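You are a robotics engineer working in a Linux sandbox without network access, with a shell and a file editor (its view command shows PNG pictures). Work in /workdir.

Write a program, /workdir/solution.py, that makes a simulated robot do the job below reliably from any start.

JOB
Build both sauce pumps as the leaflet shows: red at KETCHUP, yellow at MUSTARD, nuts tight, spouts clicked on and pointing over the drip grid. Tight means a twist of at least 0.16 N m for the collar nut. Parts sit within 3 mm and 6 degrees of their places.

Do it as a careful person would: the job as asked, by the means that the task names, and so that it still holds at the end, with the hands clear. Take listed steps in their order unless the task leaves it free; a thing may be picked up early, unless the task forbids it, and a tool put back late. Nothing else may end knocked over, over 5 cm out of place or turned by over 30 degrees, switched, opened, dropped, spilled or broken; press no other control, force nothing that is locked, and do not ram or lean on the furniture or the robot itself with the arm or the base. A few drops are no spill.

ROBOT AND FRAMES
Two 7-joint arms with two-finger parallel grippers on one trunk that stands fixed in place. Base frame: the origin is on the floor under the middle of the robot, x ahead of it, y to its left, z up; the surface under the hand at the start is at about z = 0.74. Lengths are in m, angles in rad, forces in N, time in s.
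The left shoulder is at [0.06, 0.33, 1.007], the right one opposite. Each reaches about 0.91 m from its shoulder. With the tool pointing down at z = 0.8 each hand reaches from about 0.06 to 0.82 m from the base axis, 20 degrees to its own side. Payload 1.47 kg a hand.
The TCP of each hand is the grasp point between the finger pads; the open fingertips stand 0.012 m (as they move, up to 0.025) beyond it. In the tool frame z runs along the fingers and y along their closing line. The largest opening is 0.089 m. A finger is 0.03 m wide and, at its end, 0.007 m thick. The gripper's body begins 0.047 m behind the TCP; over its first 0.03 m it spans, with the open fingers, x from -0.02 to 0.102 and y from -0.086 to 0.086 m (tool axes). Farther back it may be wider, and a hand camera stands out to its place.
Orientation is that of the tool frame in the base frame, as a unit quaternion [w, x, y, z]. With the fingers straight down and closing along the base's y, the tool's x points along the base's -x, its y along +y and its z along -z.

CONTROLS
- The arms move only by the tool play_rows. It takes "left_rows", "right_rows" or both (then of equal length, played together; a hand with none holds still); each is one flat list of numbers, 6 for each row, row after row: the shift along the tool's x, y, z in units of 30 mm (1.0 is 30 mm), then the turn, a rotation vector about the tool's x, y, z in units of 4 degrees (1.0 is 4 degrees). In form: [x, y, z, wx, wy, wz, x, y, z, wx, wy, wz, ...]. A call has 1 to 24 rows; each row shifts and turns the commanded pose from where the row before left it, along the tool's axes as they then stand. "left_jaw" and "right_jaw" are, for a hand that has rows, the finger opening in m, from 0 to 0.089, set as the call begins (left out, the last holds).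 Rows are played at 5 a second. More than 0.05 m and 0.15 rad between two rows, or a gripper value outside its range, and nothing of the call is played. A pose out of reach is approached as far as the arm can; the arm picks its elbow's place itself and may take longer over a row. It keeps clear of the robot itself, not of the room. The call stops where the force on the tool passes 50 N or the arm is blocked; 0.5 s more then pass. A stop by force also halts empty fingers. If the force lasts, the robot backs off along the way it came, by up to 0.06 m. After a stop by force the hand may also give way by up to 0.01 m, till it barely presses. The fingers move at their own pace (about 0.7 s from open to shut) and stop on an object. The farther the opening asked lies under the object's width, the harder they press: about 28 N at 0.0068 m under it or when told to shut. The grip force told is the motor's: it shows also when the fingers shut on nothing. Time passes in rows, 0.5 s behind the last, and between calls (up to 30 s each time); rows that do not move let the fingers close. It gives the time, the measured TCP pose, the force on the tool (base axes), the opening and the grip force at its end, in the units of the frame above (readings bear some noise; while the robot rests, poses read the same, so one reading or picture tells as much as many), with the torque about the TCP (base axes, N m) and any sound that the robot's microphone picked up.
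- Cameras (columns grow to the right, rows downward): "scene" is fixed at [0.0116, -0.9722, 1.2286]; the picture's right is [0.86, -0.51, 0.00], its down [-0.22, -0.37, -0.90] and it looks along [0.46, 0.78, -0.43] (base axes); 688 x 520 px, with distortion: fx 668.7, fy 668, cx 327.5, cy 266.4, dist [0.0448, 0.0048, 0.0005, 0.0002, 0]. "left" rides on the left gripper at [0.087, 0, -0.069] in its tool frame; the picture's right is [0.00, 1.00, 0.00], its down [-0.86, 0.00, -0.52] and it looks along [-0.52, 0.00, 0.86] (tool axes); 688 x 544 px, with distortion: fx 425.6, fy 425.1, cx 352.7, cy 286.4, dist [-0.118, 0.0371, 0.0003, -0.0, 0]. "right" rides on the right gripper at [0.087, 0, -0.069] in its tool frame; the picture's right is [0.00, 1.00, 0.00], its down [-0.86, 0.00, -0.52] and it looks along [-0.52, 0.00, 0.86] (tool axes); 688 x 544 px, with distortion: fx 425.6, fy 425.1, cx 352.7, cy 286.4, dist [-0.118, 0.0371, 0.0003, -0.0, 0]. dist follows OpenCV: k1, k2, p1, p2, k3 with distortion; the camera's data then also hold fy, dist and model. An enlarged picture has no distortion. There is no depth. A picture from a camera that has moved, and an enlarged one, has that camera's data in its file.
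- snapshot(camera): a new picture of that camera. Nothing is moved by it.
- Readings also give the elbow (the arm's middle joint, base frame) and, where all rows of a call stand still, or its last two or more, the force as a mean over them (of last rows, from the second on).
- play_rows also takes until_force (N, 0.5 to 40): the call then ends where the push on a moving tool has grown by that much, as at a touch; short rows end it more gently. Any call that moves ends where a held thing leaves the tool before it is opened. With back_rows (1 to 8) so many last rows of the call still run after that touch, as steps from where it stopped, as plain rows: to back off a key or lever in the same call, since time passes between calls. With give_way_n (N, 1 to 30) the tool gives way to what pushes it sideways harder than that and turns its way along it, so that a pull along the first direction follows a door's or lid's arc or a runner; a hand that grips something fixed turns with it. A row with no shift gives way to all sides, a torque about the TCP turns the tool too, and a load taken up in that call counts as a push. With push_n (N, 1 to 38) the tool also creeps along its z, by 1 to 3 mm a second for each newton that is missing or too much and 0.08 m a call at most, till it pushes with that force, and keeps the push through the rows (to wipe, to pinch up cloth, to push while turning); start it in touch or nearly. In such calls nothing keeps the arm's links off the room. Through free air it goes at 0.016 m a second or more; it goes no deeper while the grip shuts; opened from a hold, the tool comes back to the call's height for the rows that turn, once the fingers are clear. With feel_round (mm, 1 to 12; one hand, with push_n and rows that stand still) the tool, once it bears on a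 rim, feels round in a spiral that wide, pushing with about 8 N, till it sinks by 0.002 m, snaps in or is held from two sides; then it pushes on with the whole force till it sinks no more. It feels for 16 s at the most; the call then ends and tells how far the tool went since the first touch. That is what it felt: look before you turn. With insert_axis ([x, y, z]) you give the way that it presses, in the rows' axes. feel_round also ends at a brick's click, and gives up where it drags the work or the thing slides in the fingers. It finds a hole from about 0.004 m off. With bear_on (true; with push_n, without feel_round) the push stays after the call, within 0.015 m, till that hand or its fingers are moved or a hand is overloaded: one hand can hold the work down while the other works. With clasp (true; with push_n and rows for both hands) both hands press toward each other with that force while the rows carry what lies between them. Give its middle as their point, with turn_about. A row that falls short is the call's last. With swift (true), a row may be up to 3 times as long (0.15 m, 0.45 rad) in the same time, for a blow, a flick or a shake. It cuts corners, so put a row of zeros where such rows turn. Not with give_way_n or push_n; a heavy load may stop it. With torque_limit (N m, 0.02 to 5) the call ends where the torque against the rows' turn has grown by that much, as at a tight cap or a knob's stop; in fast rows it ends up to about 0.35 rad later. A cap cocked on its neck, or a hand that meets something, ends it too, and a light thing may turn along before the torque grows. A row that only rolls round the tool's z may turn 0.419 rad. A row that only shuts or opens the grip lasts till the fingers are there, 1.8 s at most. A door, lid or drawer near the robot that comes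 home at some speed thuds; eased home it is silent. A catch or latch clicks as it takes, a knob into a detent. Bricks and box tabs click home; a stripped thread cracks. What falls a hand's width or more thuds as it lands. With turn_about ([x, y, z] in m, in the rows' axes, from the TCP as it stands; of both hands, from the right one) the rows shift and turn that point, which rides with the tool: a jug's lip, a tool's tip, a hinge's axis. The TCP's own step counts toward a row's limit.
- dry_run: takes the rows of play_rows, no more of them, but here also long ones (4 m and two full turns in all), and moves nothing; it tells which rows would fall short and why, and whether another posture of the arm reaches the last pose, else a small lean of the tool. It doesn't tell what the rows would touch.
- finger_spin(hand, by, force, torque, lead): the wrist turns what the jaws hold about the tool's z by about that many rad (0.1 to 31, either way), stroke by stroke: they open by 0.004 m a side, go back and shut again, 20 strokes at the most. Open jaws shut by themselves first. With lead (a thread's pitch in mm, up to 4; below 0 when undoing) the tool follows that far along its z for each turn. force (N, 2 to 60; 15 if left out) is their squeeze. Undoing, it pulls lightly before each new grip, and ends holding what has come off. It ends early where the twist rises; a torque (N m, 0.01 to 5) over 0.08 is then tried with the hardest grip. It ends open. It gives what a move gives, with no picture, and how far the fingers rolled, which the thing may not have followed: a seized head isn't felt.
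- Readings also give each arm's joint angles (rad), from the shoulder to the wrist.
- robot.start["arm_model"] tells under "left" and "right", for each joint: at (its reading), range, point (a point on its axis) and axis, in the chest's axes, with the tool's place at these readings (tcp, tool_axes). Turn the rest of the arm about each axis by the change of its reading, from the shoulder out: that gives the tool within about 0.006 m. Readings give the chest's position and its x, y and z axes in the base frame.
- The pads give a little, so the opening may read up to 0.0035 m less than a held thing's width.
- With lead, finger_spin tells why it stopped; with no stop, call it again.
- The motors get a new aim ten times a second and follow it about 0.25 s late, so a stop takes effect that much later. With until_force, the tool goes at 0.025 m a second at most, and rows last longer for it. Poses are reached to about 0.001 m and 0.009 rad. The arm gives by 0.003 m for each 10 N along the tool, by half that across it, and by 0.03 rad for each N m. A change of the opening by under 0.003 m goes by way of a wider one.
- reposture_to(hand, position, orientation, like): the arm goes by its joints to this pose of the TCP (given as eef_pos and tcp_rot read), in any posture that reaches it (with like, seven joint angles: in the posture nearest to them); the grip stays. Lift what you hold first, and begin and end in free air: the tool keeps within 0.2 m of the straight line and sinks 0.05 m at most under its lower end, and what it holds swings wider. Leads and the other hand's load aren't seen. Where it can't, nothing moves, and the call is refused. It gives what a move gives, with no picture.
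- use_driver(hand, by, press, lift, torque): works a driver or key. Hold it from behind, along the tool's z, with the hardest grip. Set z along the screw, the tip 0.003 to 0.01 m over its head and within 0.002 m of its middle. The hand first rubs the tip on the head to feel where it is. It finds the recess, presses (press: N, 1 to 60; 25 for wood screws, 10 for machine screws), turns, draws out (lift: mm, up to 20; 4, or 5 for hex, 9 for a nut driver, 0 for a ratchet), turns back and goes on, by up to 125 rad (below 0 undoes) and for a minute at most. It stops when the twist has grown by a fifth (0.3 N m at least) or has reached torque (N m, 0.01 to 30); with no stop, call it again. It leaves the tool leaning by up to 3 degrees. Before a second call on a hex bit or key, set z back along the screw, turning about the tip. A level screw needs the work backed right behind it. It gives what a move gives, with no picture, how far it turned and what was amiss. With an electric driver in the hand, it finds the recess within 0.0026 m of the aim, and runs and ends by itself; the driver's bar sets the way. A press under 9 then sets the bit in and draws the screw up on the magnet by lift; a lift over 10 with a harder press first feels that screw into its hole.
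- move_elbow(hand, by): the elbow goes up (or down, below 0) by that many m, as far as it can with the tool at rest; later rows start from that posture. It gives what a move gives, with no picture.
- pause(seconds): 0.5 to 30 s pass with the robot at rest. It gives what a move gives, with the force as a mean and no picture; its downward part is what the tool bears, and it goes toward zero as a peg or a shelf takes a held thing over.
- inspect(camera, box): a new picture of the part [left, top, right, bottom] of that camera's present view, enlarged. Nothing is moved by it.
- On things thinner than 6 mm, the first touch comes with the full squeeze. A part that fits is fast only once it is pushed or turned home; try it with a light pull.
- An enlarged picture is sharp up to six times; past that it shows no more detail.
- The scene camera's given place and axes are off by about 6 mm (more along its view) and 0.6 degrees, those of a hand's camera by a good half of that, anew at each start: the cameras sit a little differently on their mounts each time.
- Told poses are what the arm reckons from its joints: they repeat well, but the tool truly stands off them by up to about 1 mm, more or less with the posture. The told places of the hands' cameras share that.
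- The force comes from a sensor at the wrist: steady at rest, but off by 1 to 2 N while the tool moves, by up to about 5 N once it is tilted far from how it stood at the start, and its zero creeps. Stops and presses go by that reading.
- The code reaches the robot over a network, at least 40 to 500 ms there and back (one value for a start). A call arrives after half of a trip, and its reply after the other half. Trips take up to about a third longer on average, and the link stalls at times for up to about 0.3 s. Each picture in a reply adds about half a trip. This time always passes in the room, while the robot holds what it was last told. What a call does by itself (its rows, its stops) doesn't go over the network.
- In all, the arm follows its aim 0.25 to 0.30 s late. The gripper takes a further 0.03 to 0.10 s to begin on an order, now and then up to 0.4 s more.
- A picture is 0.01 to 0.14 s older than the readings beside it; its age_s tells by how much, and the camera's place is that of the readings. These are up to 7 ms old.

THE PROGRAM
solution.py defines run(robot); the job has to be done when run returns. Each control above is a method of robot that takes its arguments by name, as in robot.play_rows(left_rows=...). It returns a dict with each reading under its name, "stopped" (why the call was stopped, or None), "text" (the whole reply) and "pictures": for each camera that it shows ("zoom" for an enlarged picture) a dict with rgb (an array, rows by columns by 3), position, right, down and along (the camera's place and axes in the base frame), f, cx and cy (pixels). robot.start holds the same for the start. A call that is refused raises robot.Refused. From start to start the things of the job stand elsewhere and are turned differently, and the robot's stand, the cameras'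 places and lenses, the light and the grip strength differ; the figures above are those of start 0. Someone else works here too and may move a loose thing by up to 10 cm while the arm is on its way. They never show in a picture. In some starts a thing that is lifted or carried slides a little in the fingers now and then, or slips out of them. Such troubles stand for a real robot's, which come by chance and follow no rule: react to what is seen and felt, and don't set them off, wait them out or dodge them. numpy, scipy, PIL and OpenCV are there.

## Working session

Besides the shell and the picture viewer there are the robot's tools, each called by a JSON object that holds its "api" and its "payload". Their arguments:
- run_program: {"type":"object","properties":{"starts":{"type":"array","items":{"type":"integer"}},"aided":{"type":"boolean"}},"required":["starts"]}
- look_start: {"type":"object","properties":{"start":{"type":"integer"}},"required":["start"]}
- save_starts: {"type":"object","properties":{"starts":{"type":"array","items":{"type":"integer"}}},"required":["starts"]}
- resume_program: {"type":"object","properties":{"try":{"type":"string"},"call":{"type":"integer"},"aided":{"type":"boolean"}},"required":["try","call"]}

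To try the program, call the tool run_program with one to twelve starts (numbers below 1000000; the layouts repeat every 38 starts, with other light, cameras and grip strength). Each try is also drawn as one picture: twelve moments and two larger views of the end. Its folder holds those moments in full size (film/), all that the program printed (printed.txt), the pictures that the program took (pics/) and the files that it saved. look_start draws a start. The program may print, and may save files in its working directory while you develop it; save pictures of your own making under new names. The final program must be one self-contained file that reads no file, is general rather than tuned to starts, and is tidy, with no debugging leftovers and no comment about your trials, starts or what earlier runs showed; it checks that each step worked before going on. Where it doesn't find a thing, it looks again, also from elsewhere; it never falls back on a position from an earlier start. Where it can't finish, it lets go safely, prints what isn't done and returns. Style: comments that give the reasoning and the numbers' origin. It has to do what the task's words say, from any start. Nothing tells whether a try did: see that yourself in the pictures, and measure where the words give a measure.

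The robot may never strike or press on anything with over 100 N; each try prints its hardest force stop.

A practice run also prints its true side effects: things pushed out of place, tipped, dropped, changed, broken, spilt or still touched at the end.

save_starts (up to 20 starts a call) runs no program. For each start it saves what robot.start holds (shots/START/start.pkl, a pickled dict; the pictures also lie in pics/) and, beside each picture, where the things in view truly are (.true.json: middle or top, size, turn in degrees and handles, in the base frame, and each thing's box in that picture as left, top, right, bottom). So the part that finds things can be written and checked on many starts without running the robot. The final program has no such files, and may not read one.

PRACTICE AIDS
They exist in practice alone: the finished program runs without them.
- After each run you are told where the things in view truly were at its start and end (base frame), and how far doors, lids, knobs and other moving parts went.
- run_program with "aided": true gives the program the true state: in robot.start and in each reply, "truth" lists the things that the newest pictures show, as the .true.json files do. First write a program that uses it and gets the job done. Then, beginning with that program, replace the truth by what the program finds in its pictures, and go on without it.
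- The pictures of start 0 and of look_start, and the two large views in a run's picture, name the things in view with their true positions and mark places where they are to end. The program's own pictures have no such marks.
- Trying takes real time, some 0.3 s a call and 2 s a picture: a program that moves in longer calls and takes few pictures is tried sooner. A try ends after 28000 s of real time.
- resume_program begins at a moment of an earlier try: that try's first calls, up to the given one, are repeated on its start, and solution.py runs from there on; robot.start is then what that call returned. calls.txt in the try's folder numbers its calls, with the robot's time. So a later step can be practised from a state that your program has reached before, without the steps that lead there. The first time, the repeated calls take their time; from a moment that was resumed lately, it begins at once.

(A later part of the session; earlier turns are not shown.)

```bash
cd /workdir; cat src/c_vision.py src/d_plan.py
```

```text
# ---------------------------------------------------------------- pictures

CAMERA = np.array([0.087, 0.0, -0.069])  # the hand camera's place in the tool frame
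CAMERA_TILT = 0.545                      # the tool's tilt at which that camera looks straight down


def fingertip(width):
    """How far the fingertips stand beyond the TCP: they swing on 55 mm links, from 12 mm
    when open to 25 mm when shut."""
    return np.sqrt(0.055 ** 2 - (width / 2 - 0.0089) ** 2) - 0.0296


def finger_solids(width):
    """Both fingers in the tool frame; each thickens in steps from its 7 mm tip."""
    tip, half = fingertip(width) / MM, width / 2 / MM
    steps = ((0, 7, -12, 0), (0, 14, -42, -10), (0, 24, -60, -38), (5, 42, -75, -52))
    return [block((-15, 15), (side * (half + inner), side * (half + outer)), (tip + back, tip + front))
            for side in (-1, 1) for inner, outer, back, front in steps]


class View:
    """A picture with its camera.  mount corrects the camera's told pose, in its own axes."""

    def __init__(self, picture, mount):
        self.rgb = picture['rgb']
        # The table and the steel are grey, so their tint is the camera's colour cast.
        coarse = self.rgb[::8, ::8].reshape(-1, 3).astype(np.float32)
        grey = coarse[is_colour('pale', coarse) & (coarse.max(1) < 250)]
        self.balance = np.median(grey.mean(1, keepdims=True) / grey, axis=0) if len(grey) > 200 else 1.0
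        self.told = Pose(picture['position'], np.c_[picture['right'], picture['down'], picture['along']])
        self.focal = np.array([picture['f'], picture.get('fy', picture['f'])])
        self.centre = np.array([picture['cx'], picture['cy']])
        self.distortion = picture.get('dist', np.zeros(5))
        self.clear = np.full(self.rgb.shape[:2], 255, np.uint8)
        self.earlier = None  # a view from the same place, taken at the start
        self.remount(mount)

    def remount(self, mount):
        self.camera = self.told @ Pose(mount[:3], turn(mount[3:]))
        self.eye = self.camera.p

    def coarsened(self, size, point):
        """The same view with pixels of at least that size at a point."""
        view, scale = copy(self), self.pixel(point) / max(size, self.pixel(point))
        view.rgb, view.clear = (cv2.resize(a, None, fx=scale, fy=scale, interpolation=cv2.INTER_AREA) for a in (self.rgb, self.clear))
        view.focal, view.centre = self.focal * scale, (self.centre + 0.5) * scale - 0.5
        return view

    def cover(self, solids, pose, margin=0.002):
        """Leave out the pixels behind these solids."""
        for solid in solids:
            pixels = self.project(pose @ solid.corners(margin)).round().astype(np.int32)
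            cv2.fillConvexPoly(self.clear, cv2.convexHull(pixels), 0)

    def project(self, points):
        local = (points - self.eye) @ self.camera.R
        depth = np.maximum(local[..., 2], 0.002)
        x, y = local[..., 0] / depth, local[..., 1] / depth
        r2 = np.minimum(x * x + y * y, 2.0)  # the lens model folds back far outside the picture
        k1, k2, p1, p2, _ = self.distortion
        gain = 1 + k1 * r2 + k2 * r2 * r2
        return np.stack([x * gain + 2 * p1 * x * y + p2 * (r2 + 2 * x * x),
                         y * gain + p1 * (r2 + 2 * y * y) + 2 * p2 * x * y], -1) * self.focal + self.centre

    def rays(self, pixels):
        lens = np.array([[self.focal[0], 0, self.centre[0]], [0, self.focal[1], self.centre[1]], [0, 0, 1]])
        xy = cv2.undistortPoints(np.array(pixels, float)[:, None], lens, np.array(self.distortion, float))[:, 0]
        return unit(np.c_[xy, np.ones(len(xy))]) @ self.camera.R.T

    def sample(self, pixels):
        """Colours at a 2-d array of pixels, and whether they are in clear view."""
        if pixels.size == 0:
            return np.zeros(pixels.shape[:2] + (3,)), np.zeros(pixels.shape[:2], bool)
        pixels = pixels.astype(np.float32)
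        return (cv2.remap(self.rgb, pixels, None, cv2.INTER_LINEAR).astype(np.float32),
                cv2.remap(self.clear, pixels, None, cv2.INTER_LINEAR) > 250)

    def colours(self, points):
        rgb, clear = self.sample(self.project(points)[None])
        return rgb[clear] * self.balance

    def pixel(self, point):
        """A pixel's size at that point."""
        return np.linalg.norm(point - self.eye) / self.focal[0]

    def across(self, edges):
        """Pixels of the edges' points, and the unit vectors across the edges there."""
        pixels = self.project(edges[:, :3])
        along = unit(self.project(edges[:, :3] + 1e-4 * edges[:, 3:]) - pixels)
        return pixels, np.c_[-along[:, 1], along[:, 0]]


def is_colour(name, rgb):
    """Classes wide enough for the cameras' colour casts and exposures."""
    if rgb.size == 0:
        return np.zeros(rgb.shape[:-1], bool)
    hsv = cv2.cvtColor(rgb.reshape(1, -1, 3).astype(np.float32), cv2.COLOR_RGB2HSV)
    hue, strength, value = np.moveaxis(hsv.reshape(rgb.shape), -1, 0)
    red = ((hue < 12) | (hue > 340)) & (strength > 0.42)
    yellow = (hue > 35) & (hue < 65) & (strength > 0.45)
    teal = (hue > 145) & (hue < 205) & (strength > 0.18)
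    return {'red': red, 'yellow': yellow, 'sauce': red | yellow, 'teal': teal,
            'blue': (hue > 205) & (hue < 245) & (strength > 0.4),
            'dark': (value < 125) & ((strength < 0.3) | (value < 45)),
            'pale': (value > 100) & (strength < 0.25) & ~teal,
            'mirror': (value > 60) & (strength < 0.45) & ~teal}[name]


def edge_field(rgb, clear):
    """Edge directions as doubled angles (two channels).  Every clear edge counts about 1,
    however strong; the grain, under 5 grey levels a pixel, counts little."""
    rgb = cv2.GaussianBlur(rgb, (0, 0), 0.7)
    down, right = cv2.Sobel(rgb, -1, 0, 1, scale=0.125), cv2.Sobel(rgb, -1, 1, 0, scale=0.125)
    dd, rr, dr = (cv2.transform(a * b, np.ones((1, 3))) for a, b in ((down, down), (right, right), (down, right)))
    weight = cv2.erode(clear.astype(np.uint8), np.ones((5, 5), np.uint8)) / (dd + rr + 25)
    return np.stack([(dd - rr) * weight, 2 * dr * weight], -1)


def doubled(down, right):
    return np.stack([down * down - right * right, 2 * down * right], -1)


def scan(views, shape, poses, shifts, step):
    """Of all these poses, each with all these shifts, the one whose outline fits best."""
    scores = np.zeros((len(poses), len(shifts)))
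    for view in views:
        view = view.coarsened(0.7 * step, poses[0].p)  # edges as broad as the step
        field = edge_field(view.rgb.astype(np.float32), view.clear > 250)
        for score, pose in zip(scores, poses):
            edges = shape.outline(pose, view.eye)
            edges = edges[::len(edges) // 200 + 1]
            normal = view.across(edges)[1]
            pixels = view.project(shifts[:, None] + edges[:, :3])
            seen = cv2.remap(field, pixels.astype(np.float32), None, cv2.INTER_LINEAR)
            score += (seen * doubled(normal[:, 1], normal[:, 0])).sum(2).mean(1)
    i, j = np.unravel_index(scores.argmax(), scores.shape)
    return poses[i].shifted(shifts[j])


def find_edges(view, edges, span):
    """Search span pixels to both sides of each edge point for the picture's own edge.
    Gives its pixels, the normals, where one was found, and where the view is clear."""
    pixels, normal = view.across(edges)
    steps = np.arange(-span - 2.5, span + 2.6, 0.5)
    along = np.c_[normal[:, 1], -normal[:, 0]]
    strips = [view.sample((pixels + side * along)[:, None] + steps[:, None] * normal[:, None]) for side in (-1, 0, 1)]
    clear = np.all([s[1] for s in strips], axis=(0, 2))
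    slope = 2 * np.linalg.norm(gaussian_filter1d(np.mean([s[0] for s in strips], 0), 1.4, axis=1, order=1), axis=2)
    inner, at = slope[:, 1:-1], steps[1:-1]
    peak = (inner > slope[:, :-2]) & (inner >= slope[:, 2:]) & (np.abs(at) <= span) & (inner > 3.0)
    best = 1 + (peak * np.sqrt(inner) * np.exp(-(at / span) ** 2)).argmax(1)
    a, b, c = (slope[np.arange(len(slope)), best + k] for k in (-1, 0, 1))
    offset = np.clip(steps[best] + 0.25 * (a - c) / np.minimum(a - 2 * b + c, -1e-6), -span, span)
    return pixels + offset[:, None] * normal, normal, clear & peak.any(1), clear


def fit(views, shape, pose, leeway, pivot=None):
    """Refine a pose until its outline lies on the pictures' edges.  leeway says how far it
    may well be off: three shifts and three turns, in the frame pivot.  Gives the pose and,
    for each view, the share of the outline that was found within a pixel or 0.3 mm."""
    pivot = pivot or Pose(pose.p)
    local, x, firmness = pivot.inverse() @ pose, np.zeros(6), 1 / (np.array(leeway) + 1e-7) ** 2
    for span in (4, 3, 2, 2, 2):
        normal_matrix, pull, shares = np.diag(firmness), -firmness * x, []
        for view in views:
            edges = shape.outline(pose, view.eye)
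            found, normal, hit, clear = find_edges(view, edges, span)
            points = edges[:, :3]
            pixels = view.project(points)
            miss = ((found - pixels) * normal).sum(1)
            motions = list(pivot.R.T) + [np.cross(axis, points - pivot.p) for axis in pivot.R.T]
            J = np.stack([((view.project(points + 1e-5 * m) - pixels) * normal).sum(1) for m in motions], 1) / 1e-5
            weight = hit / (1 + (miss / (0.3 * span)) ** 2)
            normal_matrix, pull = normal_matrix + J.T @ (J * weight[:, None]), pull + J.T @ (weight * miss)
            close = np.abs(miss) < max(1, 0.0003 / view.pixel(points.mean(0)))
            shares.append((hit & close).sum() / max(clear.sum(), 0.5 * len(clear)))
        x = x + np.linalg.solve(normal_matrix, pull)
        pose = pivot @ Pose(x[:3], turn(x[3:])) @ local
    return pose, np.array(shares)



class Likeness:
    """The edges of a held part just where one picture showed them.  pose fits the shape to
    that picture; known is where the part was, and the frame in which they are kept."""

    def __init__(self, view, shape, pose, known):
        edges = shape.outline(pose, view.eye)
        found, _, hit, _ = find_edges(view, edges, 3)
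        points = view.eye + view.rays(found) * np.linalg.norm(edges[:, :3] - view.eye, axis=1, keepdims=True)
        self.rows = np.c_[known.inverse() @ points, edges[:, 3:] @ known.R][hit]

    def outline(self, pose, eye):
        return np.c_[pose @ self.rows[:, :3], self.rows[:, 3:] @ pose.R.T]

class Plan:
    """Many pictures laid onto level planes and merged: only what lies in a plane comes out
    sharp there.  Rows run along x and columns along y, from the corner low to high.  A plan
    of the news leaves out the edges that the earlier pictures show too."""

    def __init__(self, views, low, high, step, news=False):
        self.views, self.low, self.step, self.news = views, np.array(low[:2]), step, news
        self.size = [cv2.getOptimalDFTSize(int(n)) for n in (np.array(high[:2]) - self.low) / step]
        self.spectra = {}

    def point(self, cell, z=TABLE):
        return np.r_[self.low + np.array(cell) * self.step, z]

    def cell(self, points):
        return ((points[..., :2] - self.low) / self.step).round().astype(int)

    @staticmethod
    def laid_out(view, points):
        """A view's edge field on a lattice four times as fine as these points, and its weight:
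        the steeper the view, the more.  Interpolating the projection is as exact, and faster."""
        steep = np.exp(-(apart(points, view.eye) / 0.22) ** 2)
        fine = cv2.resize(np.dstack([view.project(points), steep]).astype(np.float32), None, fx=4, fy=4)
        rgb, clear = view.sample(fine[..., :2])
        return edge_field(rgb, clear).view(np.complex64)[..., 0], fine[..., 2] * clear

    def merged(self, z, directed=True):
        """The views' mean edge field in a plane, or its mean strength."""
        total, weights = np.zeros(self.size, np.complex64), np.full(self.size, 0.02, np.float32)
        for view in self.views:
            first = np.maximum(self.cell(view.eye - 0.33), 0)
            count = (np.minimum(self.cell(view.eye + 0.33), self.size) - first) // 4
            if count.min() < 2:
                continue
            xs, ys = (self.low[k] + (first[k] + 1.5 + 4 * np.arange(count[k])) * self.step for k in (0, 1))
            points = lattice(xs, ys, [z]).reshape(*count, 3)
            field, weight = self.laid_out(view, points)
            if self.news and view.earlier:
                known = (field * self.laid_out(view.earlier, points)[0].conj()).real / (np.abs(field) ** 2 + 1e-4)
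                field *= np.clip(1 - 1.5 * known, 0, 1)
            window = np.s_[first[0]:first[0] + 4 * count[0], first[1]:first[1] + 4 * count[1]]
            total[window] += (field if directed else np.abs(field)) * weight
            weights[window] += weight
        return total / weights

    def spectrum(self, layer):
        """The Fourier transform of the merged edges in one of the planes, 4 mm apart."""
        if layer not in self.spectra:
            self.spectra[layer] = fft2(self.merged(TABLE + 0.002 + 0.004 * layer))
        return self.spectra[layer]

    def score(self, shape, pose, lifts=(0.0,)):
        """For each lift and every cell, how well the shape's outline from above fits there."""
        edges = shape.outline(pose, pose.p + 0.45 * UP)
        edges = edges[np.abs(edges[:, 5]) < 0.7]
        cells = (edges[:, :2] / self.step).round().astype(int)
        normals = doubled(edges[:, 4], -edges[:, 3]) @ [1, 1j]
        layers, totals = ((edges[:, 2] + lifts[0] - TABLE - 0.002) / 0.004).round(), [0] * len(lifts)
        for layer in np.unique(layers):
            template = np.zeros(self.size, np.complex64)
            np.add.at(template, tuple(cells[layers == layer].T), normals[layers == layer])
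            template = fft2(template).conj()
            for i, lift in enumerate(lifts):
                totals[i] = totals[i] + self.spectrum(layer + round((lift - lifts[0]) / 0.004)) * template
        scores = ifft2(np.array(totals)).real / len(edges)
        for score, lift in zip(scores, lifts) if isinstance(shape, MirrorBall) else ():  # it also shows as a mottled spot
            unrest = self.merged(pose.p[2] + lift + shape.radius, directed=False).real.copy()
            score += np.subtract(*(cv2.GaussianBlur(unrest, (0, 0), width / self.step) for width in (0.0035, 0.012)))
        return scores

    def peaks(self, score, count):
        """The cells of the highest local maxima."""
        cells = np.argwhere((score >= cv2.dilate(score, np.ones((15, 15), np.uint8))) & (score > 0.05))
        return cells[np.argsort(-score[tuple(cells.T)])[:count]]


def sight_jars(views):
    """Where single pictures show a jar of each colour best; good to about 8 mm."""
    shape, best = SHAPES['jar'], {}
    for view in views:
        plan = Plan([view], view.eye - 0.25, view.eye + 0.25, 0.0024)
        score, = plan.score(shape, Pose([0, 0, TABLE + 0.002]))
        for cell in plan.peaks(score, 3):
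            pose = Pose(plan.point(cell, TABLE + 0.002))
            colour, merit = colour_of([view], shape, pose, 0.4), score[tuple(cell)] - apart(pose.p, view.eye)
            if colour and merit > best.get(colour, (0.1,))[0]:
                best[colour] = merit, pose
    log('jars', best)  #DBG
    return [pose for _, pose in best.values()]


def calibrate(near, far, jar):
    """The camera's true seat on the hand, from views of one jar.  The near views differ by
    a roll of the wrist alone; in the far ones the arm's own error of up to 1 mm is allowed for.
    Gives the mount and the share of the jar's outline that it explains in the near views."""
    shape, sightings = SHAPES['jar'], []
    for view in near + far:
        shifts = lattice(spread(0.014, 0.002), spread(0.014, 0.002), spread(0.012, 0.004))
        pose = scan([view], shape, [jar], shifts, 0.002)
        pose = scan([view], shape, [pose], lattice(*[spread(0.002, 0.0005)] * 2, spread(0.004, 0.001)), 0.0005)
        pose, share = fit([view], shape, pose, [0.01, 0.01, 0.005, 0, 0, 0])
        edges = shape.outline(pose, view.eye)
        found, normal, hit, _ = find_edges(view, edges, 1.5)
        if share[0] > 0.5:
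            sightings.append((view, edges[hit, :3] - pose.p + jar.p, found[hit], normal[hit]))
    if sum(s[0] in near for s in sightings) < len(near):
        return np.zeros(6), 0.0
    slack = np.repeat([0.00015 if s[0] in near else 0.0006 for s in sightings], 3)

    def misses(x):
        mount, foot, shifts = x[:6] * MM, np.r_[x[6:8], 0] * MM, x[8:] * MM
        out = []
        for (view, points, found, normal), shift in zip(sightings, shifts.reshape(-1, 3)):
            view.remount(mount)
            out.append(((view.project(points + foot + shift) - found) * normal).sum(1))
        return np.concatenate(out + [mount / 0.006, shifts / slack])  # 6 mm and 6 mrad, as told

    best = least_squares(misses, np.zeros(8 + len(slack)))
    count = sum(len(s[1]) for s in sightings if s[0] in near)
    return best.x[:6] * MM, np.mean(np.abs(best.fun[:count]) < 1) * (np.abs(best.x[8:8 + 3 * len(near)]).max() < 1)
```

```bash
cd /workdir; cat src/e1_bench.py src/e2_fallen.py
```

```text
# ---------------------------------------------------------------- what stands where

WANTED = {'stand': 1, 'grid': 1, 'jar': 2, 'lid': 2, 'spout': 2, 'nut': 2, 'plunger': 2, 'ring': 2,
          'cylinder': 2, 'spring': 2, 'ball': 2}  # the plainest things first
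LARGE = ('tray', 'stand', 'grid', 'jar')
# The turn after which a thing looks the same again; all others are round.
PERIOD = {'tray': np.pi, 'stand': 2 * np.pi, 'grid': np.pi, 'spout': 2 * np.pi}
CLEAR = 0.66  # the share of an outline that look-alikes stay under
ON_FLOOR = [0.01, 0.01, 0, 0, 0, 0.1]  # the leeway of a thing that rests on a level surface


class Thing:
    def __init__(self, kind, pose, colour=None, shape=None):
        self.kind, self.pose, self.colour = kind, pose, colour
        self.shape = shape or SHAPES[kind]
        self.pump = None  # the pump that it has been built into

    def __str__(self):
        return f'{self.colour} {self.kind}' if self.colour else self.kind

    @property
    def middle(self):
        return self.pose @ self.shape.middle

    @property
    def fallen(self):
        return self.pose.R[2, 2] < np.cos(0.1 if self.kind == 'spring' else 0.06)

    def columns(self, pose=None):
        """Its solids as upright columns with rounded outlines, rows of
        [x, y, yaw, half length, half width, rounding, top]."""
        pose, rows = pose or self.pose, []
        for solid in self.shape.solids:
            corners, own = pose @ solid.corners(), pose @ solid.pose
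            if solid.is_round and abs(own.R[2, 2]) > 0.99:
                rows.append([*own.p[:2], 0, 0, 0, solid.half[0], corners[:, 2].max()])
            else:
                middle, size, angle = cv2.minAreaRect(corners[:, :2].astype(np.float32))
                rows.append([*middle, np.radians(angle), size[0] / 2, size[1] / 2, 0, corners[:, 2].max()])
        return np.array(rows)


def sideways(points, columns):
    """Distances from above between each point and each column; below 0 inside."""
    dx, dy = points[..., 0, None] - columns[:, 0], points[..., 1, None] - columns[:, 1]
    c, s = np.cos(columns[:, 2]), np.sin(columns[:, 2])
    a, b = np.abs(c * dx + s * dy) - columns[:, 3], np.abs(c * dy - s * dx) - columns[:, 4]
    return np.hypot(np.maximum(a, 0), np.maximum(b, 0)) + np.minimum(np.maximum(a, b), 0) - columns[:, 5]


def gap(points, columns):
    """How near the points come to the columns, up to 30 mm."""
    middle = points.mean(0)
    columns = columns[(columns[:, 6] > points[:, 2].min() - 0.03)
                      & (sideways(middle, columns) < apart(points, middle).max() + 0.03)]
    points = points[points[:, 2] < columns[:, 6].max(initial=0) + 0.03]
    distances = np.hypot(np.maximum(sideways(points, columns), 0), np.maximum(points[:, 2:] - columns[:, 6], 0))
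    return distances.min(initial=0.03)


def colour_of(views, shape, pose, share=0.5):
    """Which of the shape's colours its skin shows there; None if it shows none of them."""
    if shape.colour is None:
        return 'any'
    skin, best = np.concatenate(shape.skin), (share, None)
    for name in ('red', 'yellow') if shape.colour == 'sauce' else (shape.colour,):
        seen = [v.colours(pose @ shape.visible(skin, pose.inverse() @ v.eye)[:, :3]) for v in views]
        shares = sorted(is_colour(name, rgb).mean() for rgb in seen if len(rgb) > 5)
        if shares and np.mean(shares[-2:]) > best[0]:
            best = np.mean(shares[-2:]), name
    return best[1]


def right_slat(views, pose):
    """The grid's edges fit nearly as well a slat or two off; in the right pose its skin is darkest."""
    skin = SHAPES['grid'].skin[0][:, :3]
    options = [pose.shifted(k * SLAT_PITCH * MM * pose.R[:, 0]) for k in (0, -1, 1, -2, 2)]
    return min(options, key=lambda p: np.concatenate([view.colours(p @ skin) for view in views]).mean())


def adjust(views, kind, shape, pose, half):
    """Fit an upright thing that may stand up to half off that pose."""
    yaws = spread(0.04, 0.02) if kind in PERIOD else [0.0]
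    shifts = lattice(spread(half, 0.001), spread(half, 0.001), [0])
    pose = scan(views[:3], shape, [pose.turned(yaw * UP, pose.p) for yaw in yaws], shifts, 0.001)
    return fit(views, shape, right_slat(views, pose) if kind == 'grid' else pose, ON_FLOOR)


def is_on_table(views, shape, pose):
    """Whether table or tray shows round about, not the room's floor or the robot's base."""
    reach = apart(pose @ shape.corners, pose.p).max() + 0.008
    around = np.r_[pose.p[:2], TABLE] + reach * level(np.arange(24) * np.pi / 12)
    rgb = np.concatenate([v.colours(around) for v in views[:2]])
    return (is_colour('pale', rgb) | is_colour('teal', rgb)).sum() > 0.4 * len(rgb)


def find_leaflet(views):
    """The leaflet as a staircase of blocks under the slanted plane that its print lies in."""
    sift, points = cv2.SIFT_create(1200), [np.zeros((0, 3))]
    marks = [(v, *sift.detectAndCompute(cv2.cvtColor(v.rgb, cv2.COLOR_RGB2GRAY), v.clear)) for v in views]
    for i, (a, keys_a, looks_a) in enumerate(marks):
        for b, keys_b, looks_b in marks[:i]:
            if not 0.1 < apart(a.eye, b.eye) < 0.32 or min(len(keys_a), len(keys_b)) < 2:
                continue
            pairs = [m for m, n in cv2.BFMatcher().knnMatch(looks_a, looks_b, k=2) if m.distance < 0.75 * n.distance]
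            if pairs:
                u, v = a.rays([keys_a[m.queryIdx].pt for m in pairs]), b.rays([keys_b[m.trainIdx].pt for m in pairs])
                normal = np.cross(u, v)
                depth = (np.cross(b.eye - a.eye, v) * normal).sum(1) / ((normal ** 2).sum(1) + 1e-12)
                meet = (np.abs(unit(normal) @ (b.eye - a.eye)) < 0.003) & (depth > 0.1) & (depth < 0.8)
                points.append((a.eye + depth[:, None] * u)[meet])
    points = np.concatenate(points)
    points = points[(points[:, 2] > TABLE + 0.02) & (np.abs(points[:, 1]) < 0.5)]
    chance, board = np.random.default_rng(0), points[:0]
    for a, b, c in chance.choice(points, (2000, 3)) if len(points) else ():
        normal = unit(np.cross(b - a, c - a))
        near = np.abs((points - a) @ normal) < 0.004
        if 0.25 < abs(normal[2]) < 0.85 and near.sum() > len(board):
            board = points[near]
    if len(board) < 25:
        return None
    normal = np.linalg.svd(board - board.mean(0), full_matrices=False)[2][2]
    normal *= np.sign(normal[2])
    slope = np.hypot(normal[0], normal[1]) / normal[2]
    pose = Pose(board.mean(0), turn(compass(-normal) * UP))
    pose = Pose(pose @ [(TABLE - pose.p[2]) / slope, 0, TABLE - pose.p[2]], pose.R)
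    local = pose.inverse() @ board / MM
    log('leaflet', len(points), len(board), pose, round(slope, 2), np.percentile(local, [0, 1, 99, 100], axis=0).round().T.tolist())  #DBG
    across = np.percentile(local[:, 1], [1, 99]) + [-25, 25]  # the print ends short of the board's sides
    tops = np.arange(20, 281, 20)                             # the board is about 270 mm high
    steps = [block(((top - 20) / slope - 5, 280 / slope + 40), across, (0, top)) for top in tops]
    return Thing('leaflet', pose, shape=Shape(steps, []))


class Bench:
    """All that is known to stand on the table."""

    def __init__(self, things=()):
        self.things = list(things)

    def all(self, *kinds):
        return [t for t in self.things if t.kind in kinds]

    def missing(self):
        return [kind for kind, count in WANTED.items() if len(self.all(kind)) < count]

    def columns(self, spare=()):
        return np.concatenate([np.zeros((0, 7))] + [t.columns() for t in self.things if t not in spare])

    def floor(self, point):
        on_tray = any((np.abs(t.pose.inverse() @ point)[:2] < [0.127, 0.167]).all() for t in self.all('tray'))
        return TRAY_FLOOR if on_tray else TABLE

    def as_seen(self, thing, focus):
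        """The thing's shape, cut down to its edges near a point and screened by its neighbours."""
        shape, inward = copy(thing.shape), thing.pose.inverse()
        shape.edges = [rows[apart(thing.pose @ rows[:, :3], focus) < 0.1] for rows in shape.edges]
        shape.solids = shape.solids + [Solid(inward @ t.pose @ s.pose, s.half, s.is_round)
                                       for t in self.things if t is not thing for s in t.shape.solids
                                       if apart(t.pose @ s.pose.p, focus) < 0.08 + s.half[:2].max()]
        return shape

    def is_taken(self, kind, pose):
        """Whether a known thing already fills the place."""
        if kind == 'tray':
            return any(apart(t.pose.p, pose.p) < 0.25 for t in self.all('tray'))
        middle = pose @ (SHAPES[kind].height / 2 * UP)
        return bool((sideways(middle, self.columns(spare=self.all('tray'))) < 0).any())

    def views_of(self, views, point, count=4):
        """The views that show a point most steeply, with no known thing in front of it."""
        columns, showing = self.columns(spare=self.all('tray')), []
        for view in sorted(views, key=lambda v: apart(v.eye, point)):
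            sight = point + np.linspace(0.02, 0.6, 40)[:, None] * (view.eye - point)
            if len(view.colours(point[None])) and not ((sideways(sight, columns) < 0) & (sight[:, 2:] < columns[:, 6])).any():
                showing.append(view)
            if len(showing) == count:
                break
        return showing

    def refit(self, views, thing):
        """A thing's pose in these views; None if they show that it no longer stands about there."""
        views = self.views_of(views, thing.pose @ (thing.shape.height * UP))
        if not views:
            return thing.pose
        pose, shares = adjust(views, thing.kind, thing.shape, thing.pose, 0.005)
        if shares.max() > 0.45 and colour_of(views, thing.shape, pose, 0.3):
            return pose
        log('  forgot', thing, thing.pose, shares.round(2), versus(thing))  #DBG

    def candidates(self, plan, kind):
        """The likeliest upright poses in the plan, with their scores."""
        shape, period = SHAPES[kind], PERIOD.get(kind, 0.0)
        best, yaws = np.zeros(plan.size, np.float32), np.zeros(plan.size)
        # From one yaw to the next, the thing's far ends move by about four cells.
        count = max(1, int(period * apart(shape.corners, 0).max() / (4 * plan.step)))
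        for yaw in np.arange(count) * period / count:
            score, = plan.score(shape, Pose([0, 0, TABLE + 0.002], turn(yaw * UP)))
            yaws[score > best] = yaw
            best = np.maximum(best, score)
        for cell in plan.peaks(best, 400):
            spot = plan.point(cell)
            yield Pose(spot, turn(yaws[tuple(cell)] * UP)).at_height(self.floor(spot)), best[tuple(cell)]

    def confirm(self, views, kind, pose):
        """Fit a candidate to the views.  Gives how well the two best of them agree, and the thing."""
        views = [] if self.is_taken(kind, pose) else self.views_of(views, pose @ (SHAPES[kind].height * UP))
        if len(views) < 2 or not colour_of(views, SHAPES[kind], pose, 0.25):
            return 0.0, None
        if SHAPES[kind].colour != 'sauce' and not is_on_table(views, SHAPES[kind], pose):
            return 0.0, None
        options = [(SHAPES[kind], pose)]
        if kind == 'tray':
            options = [(tray(side), pose.turned(a * UP, pose.p)) for side in (-1, 1) for a in (0, np.pi)]
        if kind == 'ball' and (sideways(pose.p, self.columns()) < -0.003).any():  # on its cup, 5 mm higher
            options = [(SHAPES[kind], pose.shifted(0.005 * UP))]
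        results = []
        for shape, start in options:
            fitted, shares = adjust(views, kind, shape, start, 0.003)
            colour = colour_of(views, shape, fitted)
            thing = Thing(kind, fitted, colour if shape.colour == 'sauce' else None, shape)
            results.append((np.sort(shares)[-2:].mean() * bool(colour), thing))
        return max(results, key=lambda r: r[0])

    def detect(self, plan, kind, count, least):
        """Add up to count things of a kind, the clearest first.  Gives those added."""
        found, added = [], []
        for pose, score in self.candidates(plan, kind):
            agreement, thing = self.confirm(plan.views, kind, pose)
            if thing:
                found.append((agreement, score, thing))
            clear = sum(f[0] > CLEAR for f in found)
            if len(found) >= (count + 2 if clear >= count else 25) or score < 0.2:
                break
        found.sort(key=lambda f: -f[0] - f[1])
        log('  ', kind, ' '.join(f'{a:.2f}/{s:.2f}' for a, s, t in found[:count + 2]))  #DBG
        for agreement, score, thing in found:
            twin = thing.colour and any(t.colour == thing.colour for t in self.all(kind))
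            if agreement > least and len(added) < count and not twin and not self.is_taken(kind, thing.pose):
                self.things.append(thing)
                added.append(thing)
        return added


# ---------------------------------------------------------------- fallen parts

def all_round(kind, edges=(), flanks=(), skin=(), screens=None):
    """A part's shape with what shows only once it has fallen over."""
    shape = copy(SHAPES[kind])
    shape.edges, shape.flanks, shape.skin = [*shape.edges, *edges], [*shape.flanks, *flanks], [*shape.skin, *skin]
    shape.solids = shape.solids[:screens]
    return shape


def coils():
    """The spring's wire: seven turns of 7 mm pitch between two closed ones."""
    turns = np.linspace(0, 9, 300)
    points = (10.85 * level(2 * np.pi * turns) + np.outer(np.interp(turns, [0, 1, 8, 9], [1, 3, 52, 54]), UP)) * MM
    return np.c_[points, unit(np.gradient(points, axis=0))]


FALLEN = {
    'grid': SHAPES['grid'],
    'jar': all_round('jar', [circle(46, 0.5)], skin=[circle(46.4, 30), circle(30, 0)]),
    'lid': all_round('lid', [circle(47.4, 7), circle(42, 0.5), circle(39, 0.5), circle(16.8, 7)], skin=[circle(28, 7)], screens=2),
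    'cylinder': all_round('cylinder', [circle(21, 93.3), circle(5.5, 0)], [drum(16, 99, 110)], [circle(15.4, 30)]),
    'ball': SHAPES['ball'],
    'spring': all_round('spring', [coils()]),
    'plunger': all_round('plunger', [circle(12, 0.3)], [drum(12, 1, 13)], [circle(12, 7)]),
    'nut': all_round('nut', [circle(16.5, 0)], [drum(22, 1, 18)]),
    'ring': all_round('ring', [circle(6.6, 0)]),
    'spout': all_round('spout', [circle(6.3, 0)], skin=[line((20, y, 20.25), (75, y, 20.25)) for y in (-4.4, 4.4)]),
}
# Heights over the table at which a part may come to rest: on table or tray, the stand's apron,
# rims and holders, the grid, the stand's top, or a lid.
LEDGES = np.array([2, 10, 14, 26, 66, 110]) * MM


def thinned(rows, count):
    return rows[np.linspace(0, len(rows) - 1, count).astype(int)] if len(rows) else np.zeros((count, 6))


def attitudes(kind, angle):
    """The ways in which a part may lie, about that angle apart."""
    period = PERIOD.get(kind, 2 * np.pi)
    if kind in PERIOD:  # a long part lies nearly level, rolled about its length
        rolls = spread(0.5, 2 * angle) if kind == 'grid' else spread(np.pi, np.pi / 2 / int(0.45 / angle))[1:]
        leans = [(turn([0, pitch, 0]) @ turn([roll, 0, 0]), 1) for pitch in (0, -0.14, 0.14) for roll in rolls]
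    else:
        most = {'ball': 0, 'spring': np.pi / 2, 'ring': np.pi / 2}.get(kind, np.pi)  # both ends of these are alike
        leans = [(turn([tilt, 0, 0]), np.sin(tilt)) for tilt in np.linspace(0, most, 2 * int(np.ceil(most / angle / 2)) + 1)]
    return [turn(yaw * UP) @ lean for lean, share in leans
            for yaw in np.linspace(0, period, int(share * period / angle) + 1, endpoint=False)]


class Searcher:
    """Finds a part in some views, in whatever way it lies."""

    def __init__(self, bench, kind):
        self.bench, self.kind, self.shape = bench, kind, FALLEN[kind]
        self.columns = bench.columns(spare=bench.all('leaflet'))
        # What shows of the part from 500 sides, evenly spread by the golden angle.
        heights = np.linspace(-0.998, 0.998, 500)[:, None]
        self.sides = level(np.arange(500) * 2.39996) * np.sqrt(1 - heights ** 2) + heights * UP
        eyes = self.shape.middle + 0.3 * self.sides
        self.outlines = np.array([thinned(self.shape.outline(Pose(), eye), 80) for eye in eyes])
        if self.shape.colour:
            self.skins = np.array([thinned(self.shape.visible(np.concatenate(self.shape.skin), eye), 20) for eye in eyes])

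    def rests(self, pose, slack):
        """Whether, within that slack, the part bears on something and sinks into nothing."""
        middle = pose @ self.shape.middle
        for other in self.bench.all(*FALLEN):
            if apart(other.middle, middle) < 0.06 and (not other.pump or other.kind == self.kind):
                if self.shape.contains(pose.inverse() @ other.middle) or other.shape.contains(other.pose.inverse() @ middle):
                    return False
        points, floor = pose @ self.shape.cloud, self.bench.floor(pose.p)
        ground = np.where(sideways(points, self.columns) < slack, self.columns[:, 6], floor).max(1, initial=floor)
        sunk = sum(t.shape.contains(t.pose.inverse() @ points, slack).mean() for t in self.bench.all('stand', 'jar'))
        return (points[:, 2] - ground).min() < slack and points[:, 2].min() > floor - slack and sunk < 0.02

    def guesses(self, views, middle, half, fineness):
        """Poses at which the outline fits the merged views, the best first, at most half from a
        middle.  From one attitude to the next, the part's ends move by fineness."""
        shape = self.shape
        step = 0.0024 if shape.reach > 0.04 else 0.0016
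        plan = Plan(views, middle - half - shape.reach, middle + half + shape.reach, step, news=True)
        cells = lattice(*[plan.low[k] + step * np.arange(plan.size[k]) for k in (0, 1)], [0]).reshape(*plan.size, 3)
        ground, within = np.zeros(plan.size), (np.abs(cells - middle) < half)[..., :2].all(2)
        for column in self.columns:
            ground = np.maximum(ground, (column[6] - TABLE) * (sideways(cells, column[None])[..., 0] < 0))
        around = np.ones([2 * int(shape.reach / step) + 1] * 2, np.uint8)
        masks = np.array([cv2.dilate(np.uint8(np.abs(ground - z) < 0.0035), around) & within & (ground < z + 0.03 + shape.reach)
                          for z in LEDGES])
        present, found = masks.any((1, 2)), []
        for R in attitudes(self.kind, fineness / shape.reach) if present.any() else ():
            pose = Pose(-R @ shape.middle, R).at_height(TABLE - (shape.corners @ R[2]).min())
            scores = plan.score(shape, pose, LEDGES[present]) * masks[present]
            best = scores.max(0)
            found += [(best[i, j], pose.shifted(plan.point((i, j), LEDGES[present][scores[:, i, j].argmax()])))
                      for i, j in plan.peaks(best, 60 if self.kind == 'ball' else 6)]
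        return [pose for _, pose in sorted(found, key=lambda f: -f[0])]

    def pictures(self, views, size, point):
        """The views with pixels of that size, their edges, and where they show the part's colour."""
        for view in (view.coarsened(min(size, self.shape.reach / 12), point) for view in views):
            rgb = view.rgb * np.float32(view.balance)
            yield view, edge_field(rgb, view.clear > 250), self.shape.colour and np.float32(is_colour(self.shape.colour, rgb))

    def merits(self, pictures, middles, axes):
        """For many poses at once: how well the outline lies on edges, and the skin on its colour."""
        total, back = np.zeros(len(middles)), axes.transpose(0, 2, 1)
        for view, field, tint in pictures:
            side = (((view.eye - middles)[:, None] @ axes)[:, 0] @ self.sides.T).argmax(1)
            rows = self.outlines[side]
            pixels, normal = view.across(np.concatenate(
                [middles[:, None] + (rows[..., :3] - self.shape.middle) @ back, rows[..., 3:] @ back], 2).reshape(-1, 6))
            seen = cv2.remap(field, pixels.reshape(len(middles), -1, 2).astype(np.float32), None, cv2.INTER_LINEAR)
            total += (seen * doubled(normal[:, 1], normal[:, 0]).reshape(seen.shape)).sum(2).mean(1)
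            if self.shape.colour:
                pixels = view.project(middles[:, None] + (self.skins[side][..., :3] - self.shape.middle) @ back)
                total += 0.5 * (cv2.remap(tint, pixels.astype(np.float32), None, cv2.INTER_LINEAR).mean(1) - 1)
        return total / max(len(pictures), 2)

    def refine(self, views, poses):
        """Let each pose wander to a better one, and go on with the best in ever sharper pictures.
        Gives the last few as (merit, pose)."""
        chance, shape = np.random.default_rng(0), self.shape
        middles, axes = np.array([pose @ shape.middle for pose in poses]), np.array([pose.R for pose in poses])
        for step, count, tries in ((0.003, 150, 25), (0.0015, 40, 40), (0.0008, 12, 80), (0.0004, 5, 80)):
            middles, axes, pictures = middles[:count], axes[:count], list(self.pictures(views, 0.6 * step, middles[0]))
            for _ in range(4):
                noise = chance.normal(0, step, (len(middles), tries, 6)) * np.linspace(0, 1, tries)[:, None]
                noise[..., 5] *= 15 if self.kind == 'spring' else 1  # its spin shifts the coils
                spins = Rotation.from_rotvec(noise[..., 3:].reshape(-1, 3) / shape.reach * (self.kind != 'ball'))
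                middles = np.repeat(middles, tries, 0) + noise[..., :3].reshape(-1, 3)
                axes = np.repeat(axes, tries, 0) @ spins.as_matrix()
                merits = self.merits(pictures, middles, axes)
                best = merits.reshape(-1, tries).argmax(1) + np.arange(0, len(merits), tries)
                best = best[np.argsort(-merits[best])]
                middles, axes, merits = middles[best], axes[best], merits[best]
        return [(merit, Pose(middle - R @ shape.middle, R)) for merit, middle, R in zip(merits, middles, axes)]

    def best_of(self, views, poses, slack=0.004):
        """The best that comes of some poses near one place, as (merit, pose); None if nothing does.
        What fitted as well at the start is not the part that fell since."""
        poses = list(islice((pose for pose in poses if self.rests(pose, 1.5 * slack)), 150))
        if poses:
            views = self.bench.views_of(views, np.r_[(poses[0] @ self.shape.middle)[:2], (poses[0] @ self.shape.corners)[:, 2].max()])
        for merit, pose in self.refine(views, poses) if poses and views else ():
            if self.rests(pose, slack):
                middle = pose @ self.shape.middle
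                before = list(self.pictures([view.earlier for view in views if view.earlier], 0.0, middle))
                return merit - max(self.merits(before, middle[None], pose.R[None])[0], 0), pose

    def perched(self, views, place, reach):
        """What comes of upright poses part-way into or onto the pumps within reach of a place."""
        tops = {t.pump: t.pose @ (t.shape.height * UP) for t in sorted(self.bench.all(*FALLEN), key=lambda t: t.middle[2])
                if t.pump and t.kind != 'grid' and self.kind not in ('ball', 'spring', *t.pump.parts)}
        return [self.best_of(views, [Pose(top - depth * UP, turn(yaw * UP)) for depth in np.arange(0, self.shape.height, 0.005)
                                     for yaw in np.arange(0, PERIOD.get(self.kind, 0.1), 0.25)], 0.05)
                for top in tops.values() if apart(top, place) < reach]

    def suspects(self, views):
        """The four likeliest places."""
        eyes, groups = np.array([view.eye for view in views]), []
        middle, half = (eyes.min(0) + eyes.max(0)) / 2, np.ptp(eyes, axis=0) / 2 + 0.15
        for pose in self.guesses(views, middle, half, 0.012):
            group = next((g for g in groups if apart(g[0] @ self.shape.middle, pose @ self.shape.middle) < 0.03), None)
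            if group:
                group.append(pose)
            elif len(groups) < 20 and self.rests(pose, 0.006) and colour_of(views, self.shape, pose, 0.25):
                groups.append([pose])
        found = [self.best_of(views, group[:30]) for group in groups] + self.perched(views, middle, half.max())
        found = sorted((f for f in found if f and f[0] > 0.1), key=lambda f: -f[0])
        log(f'  suspects {self.kind}', *[f'{m:.2f} {((p @ self.shape.middle) * 1e3).round().tolist()}' for m, p in found[:5]])  #DBG
        for _, pose in found[:4]:
            yield pose @ self.shape.middle

    def identify(self, views, place):
        """The best fit near a place, as (merit, thing)."""
        found = [self.best_of(views, self.guesses(views, place, np.full(3, 0.04), 0.006))] + self.perched(views, place, 0.05)
        merit, pose = max(filter(None, found), key=lambda f: f[0], default=(0.0, None))
        colour = pose and colour_of(views, self.shape, pose)
        if not colour or any(twin.colour == colour for twin in self.bench.all(self.kind)):
            return 0.0, None
        return merit, Thing(self.kind, self.tidied(pose), colour if self.shape.colour == 'sauce' else None)

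    def tidied(self, pose):
        """A round part spun so that its y is level, as the pinches have it; a standing one set
        plumb on what bears it."""
        middle = pose @ self.shape.middle
        if self.kind in ('spring', 'ring') and pose.R[2, 2] < 0:  # both ends are alike
            pose = pose.turned(np.pi * pose.R[:, 0], middle)
        if Thing(self.kind, pose).fallen:
            return pose if self.kind in PERIOD else pose @ Pose(R=turn(compass(pose.R[2]) * UP))
        R = turn(pose.yaw * UP)
        pose = Pose(middle - R @ self.shape.middle, R)
        tops = np.r_[self.bench.floor(middle), self.columns[sideways(middle, self.columns) < self.shape.radius, 6]]
        return next((pose.at_height(z) for z in tops if abs(z - pose.p[2]) < 0.0035), pose)
```

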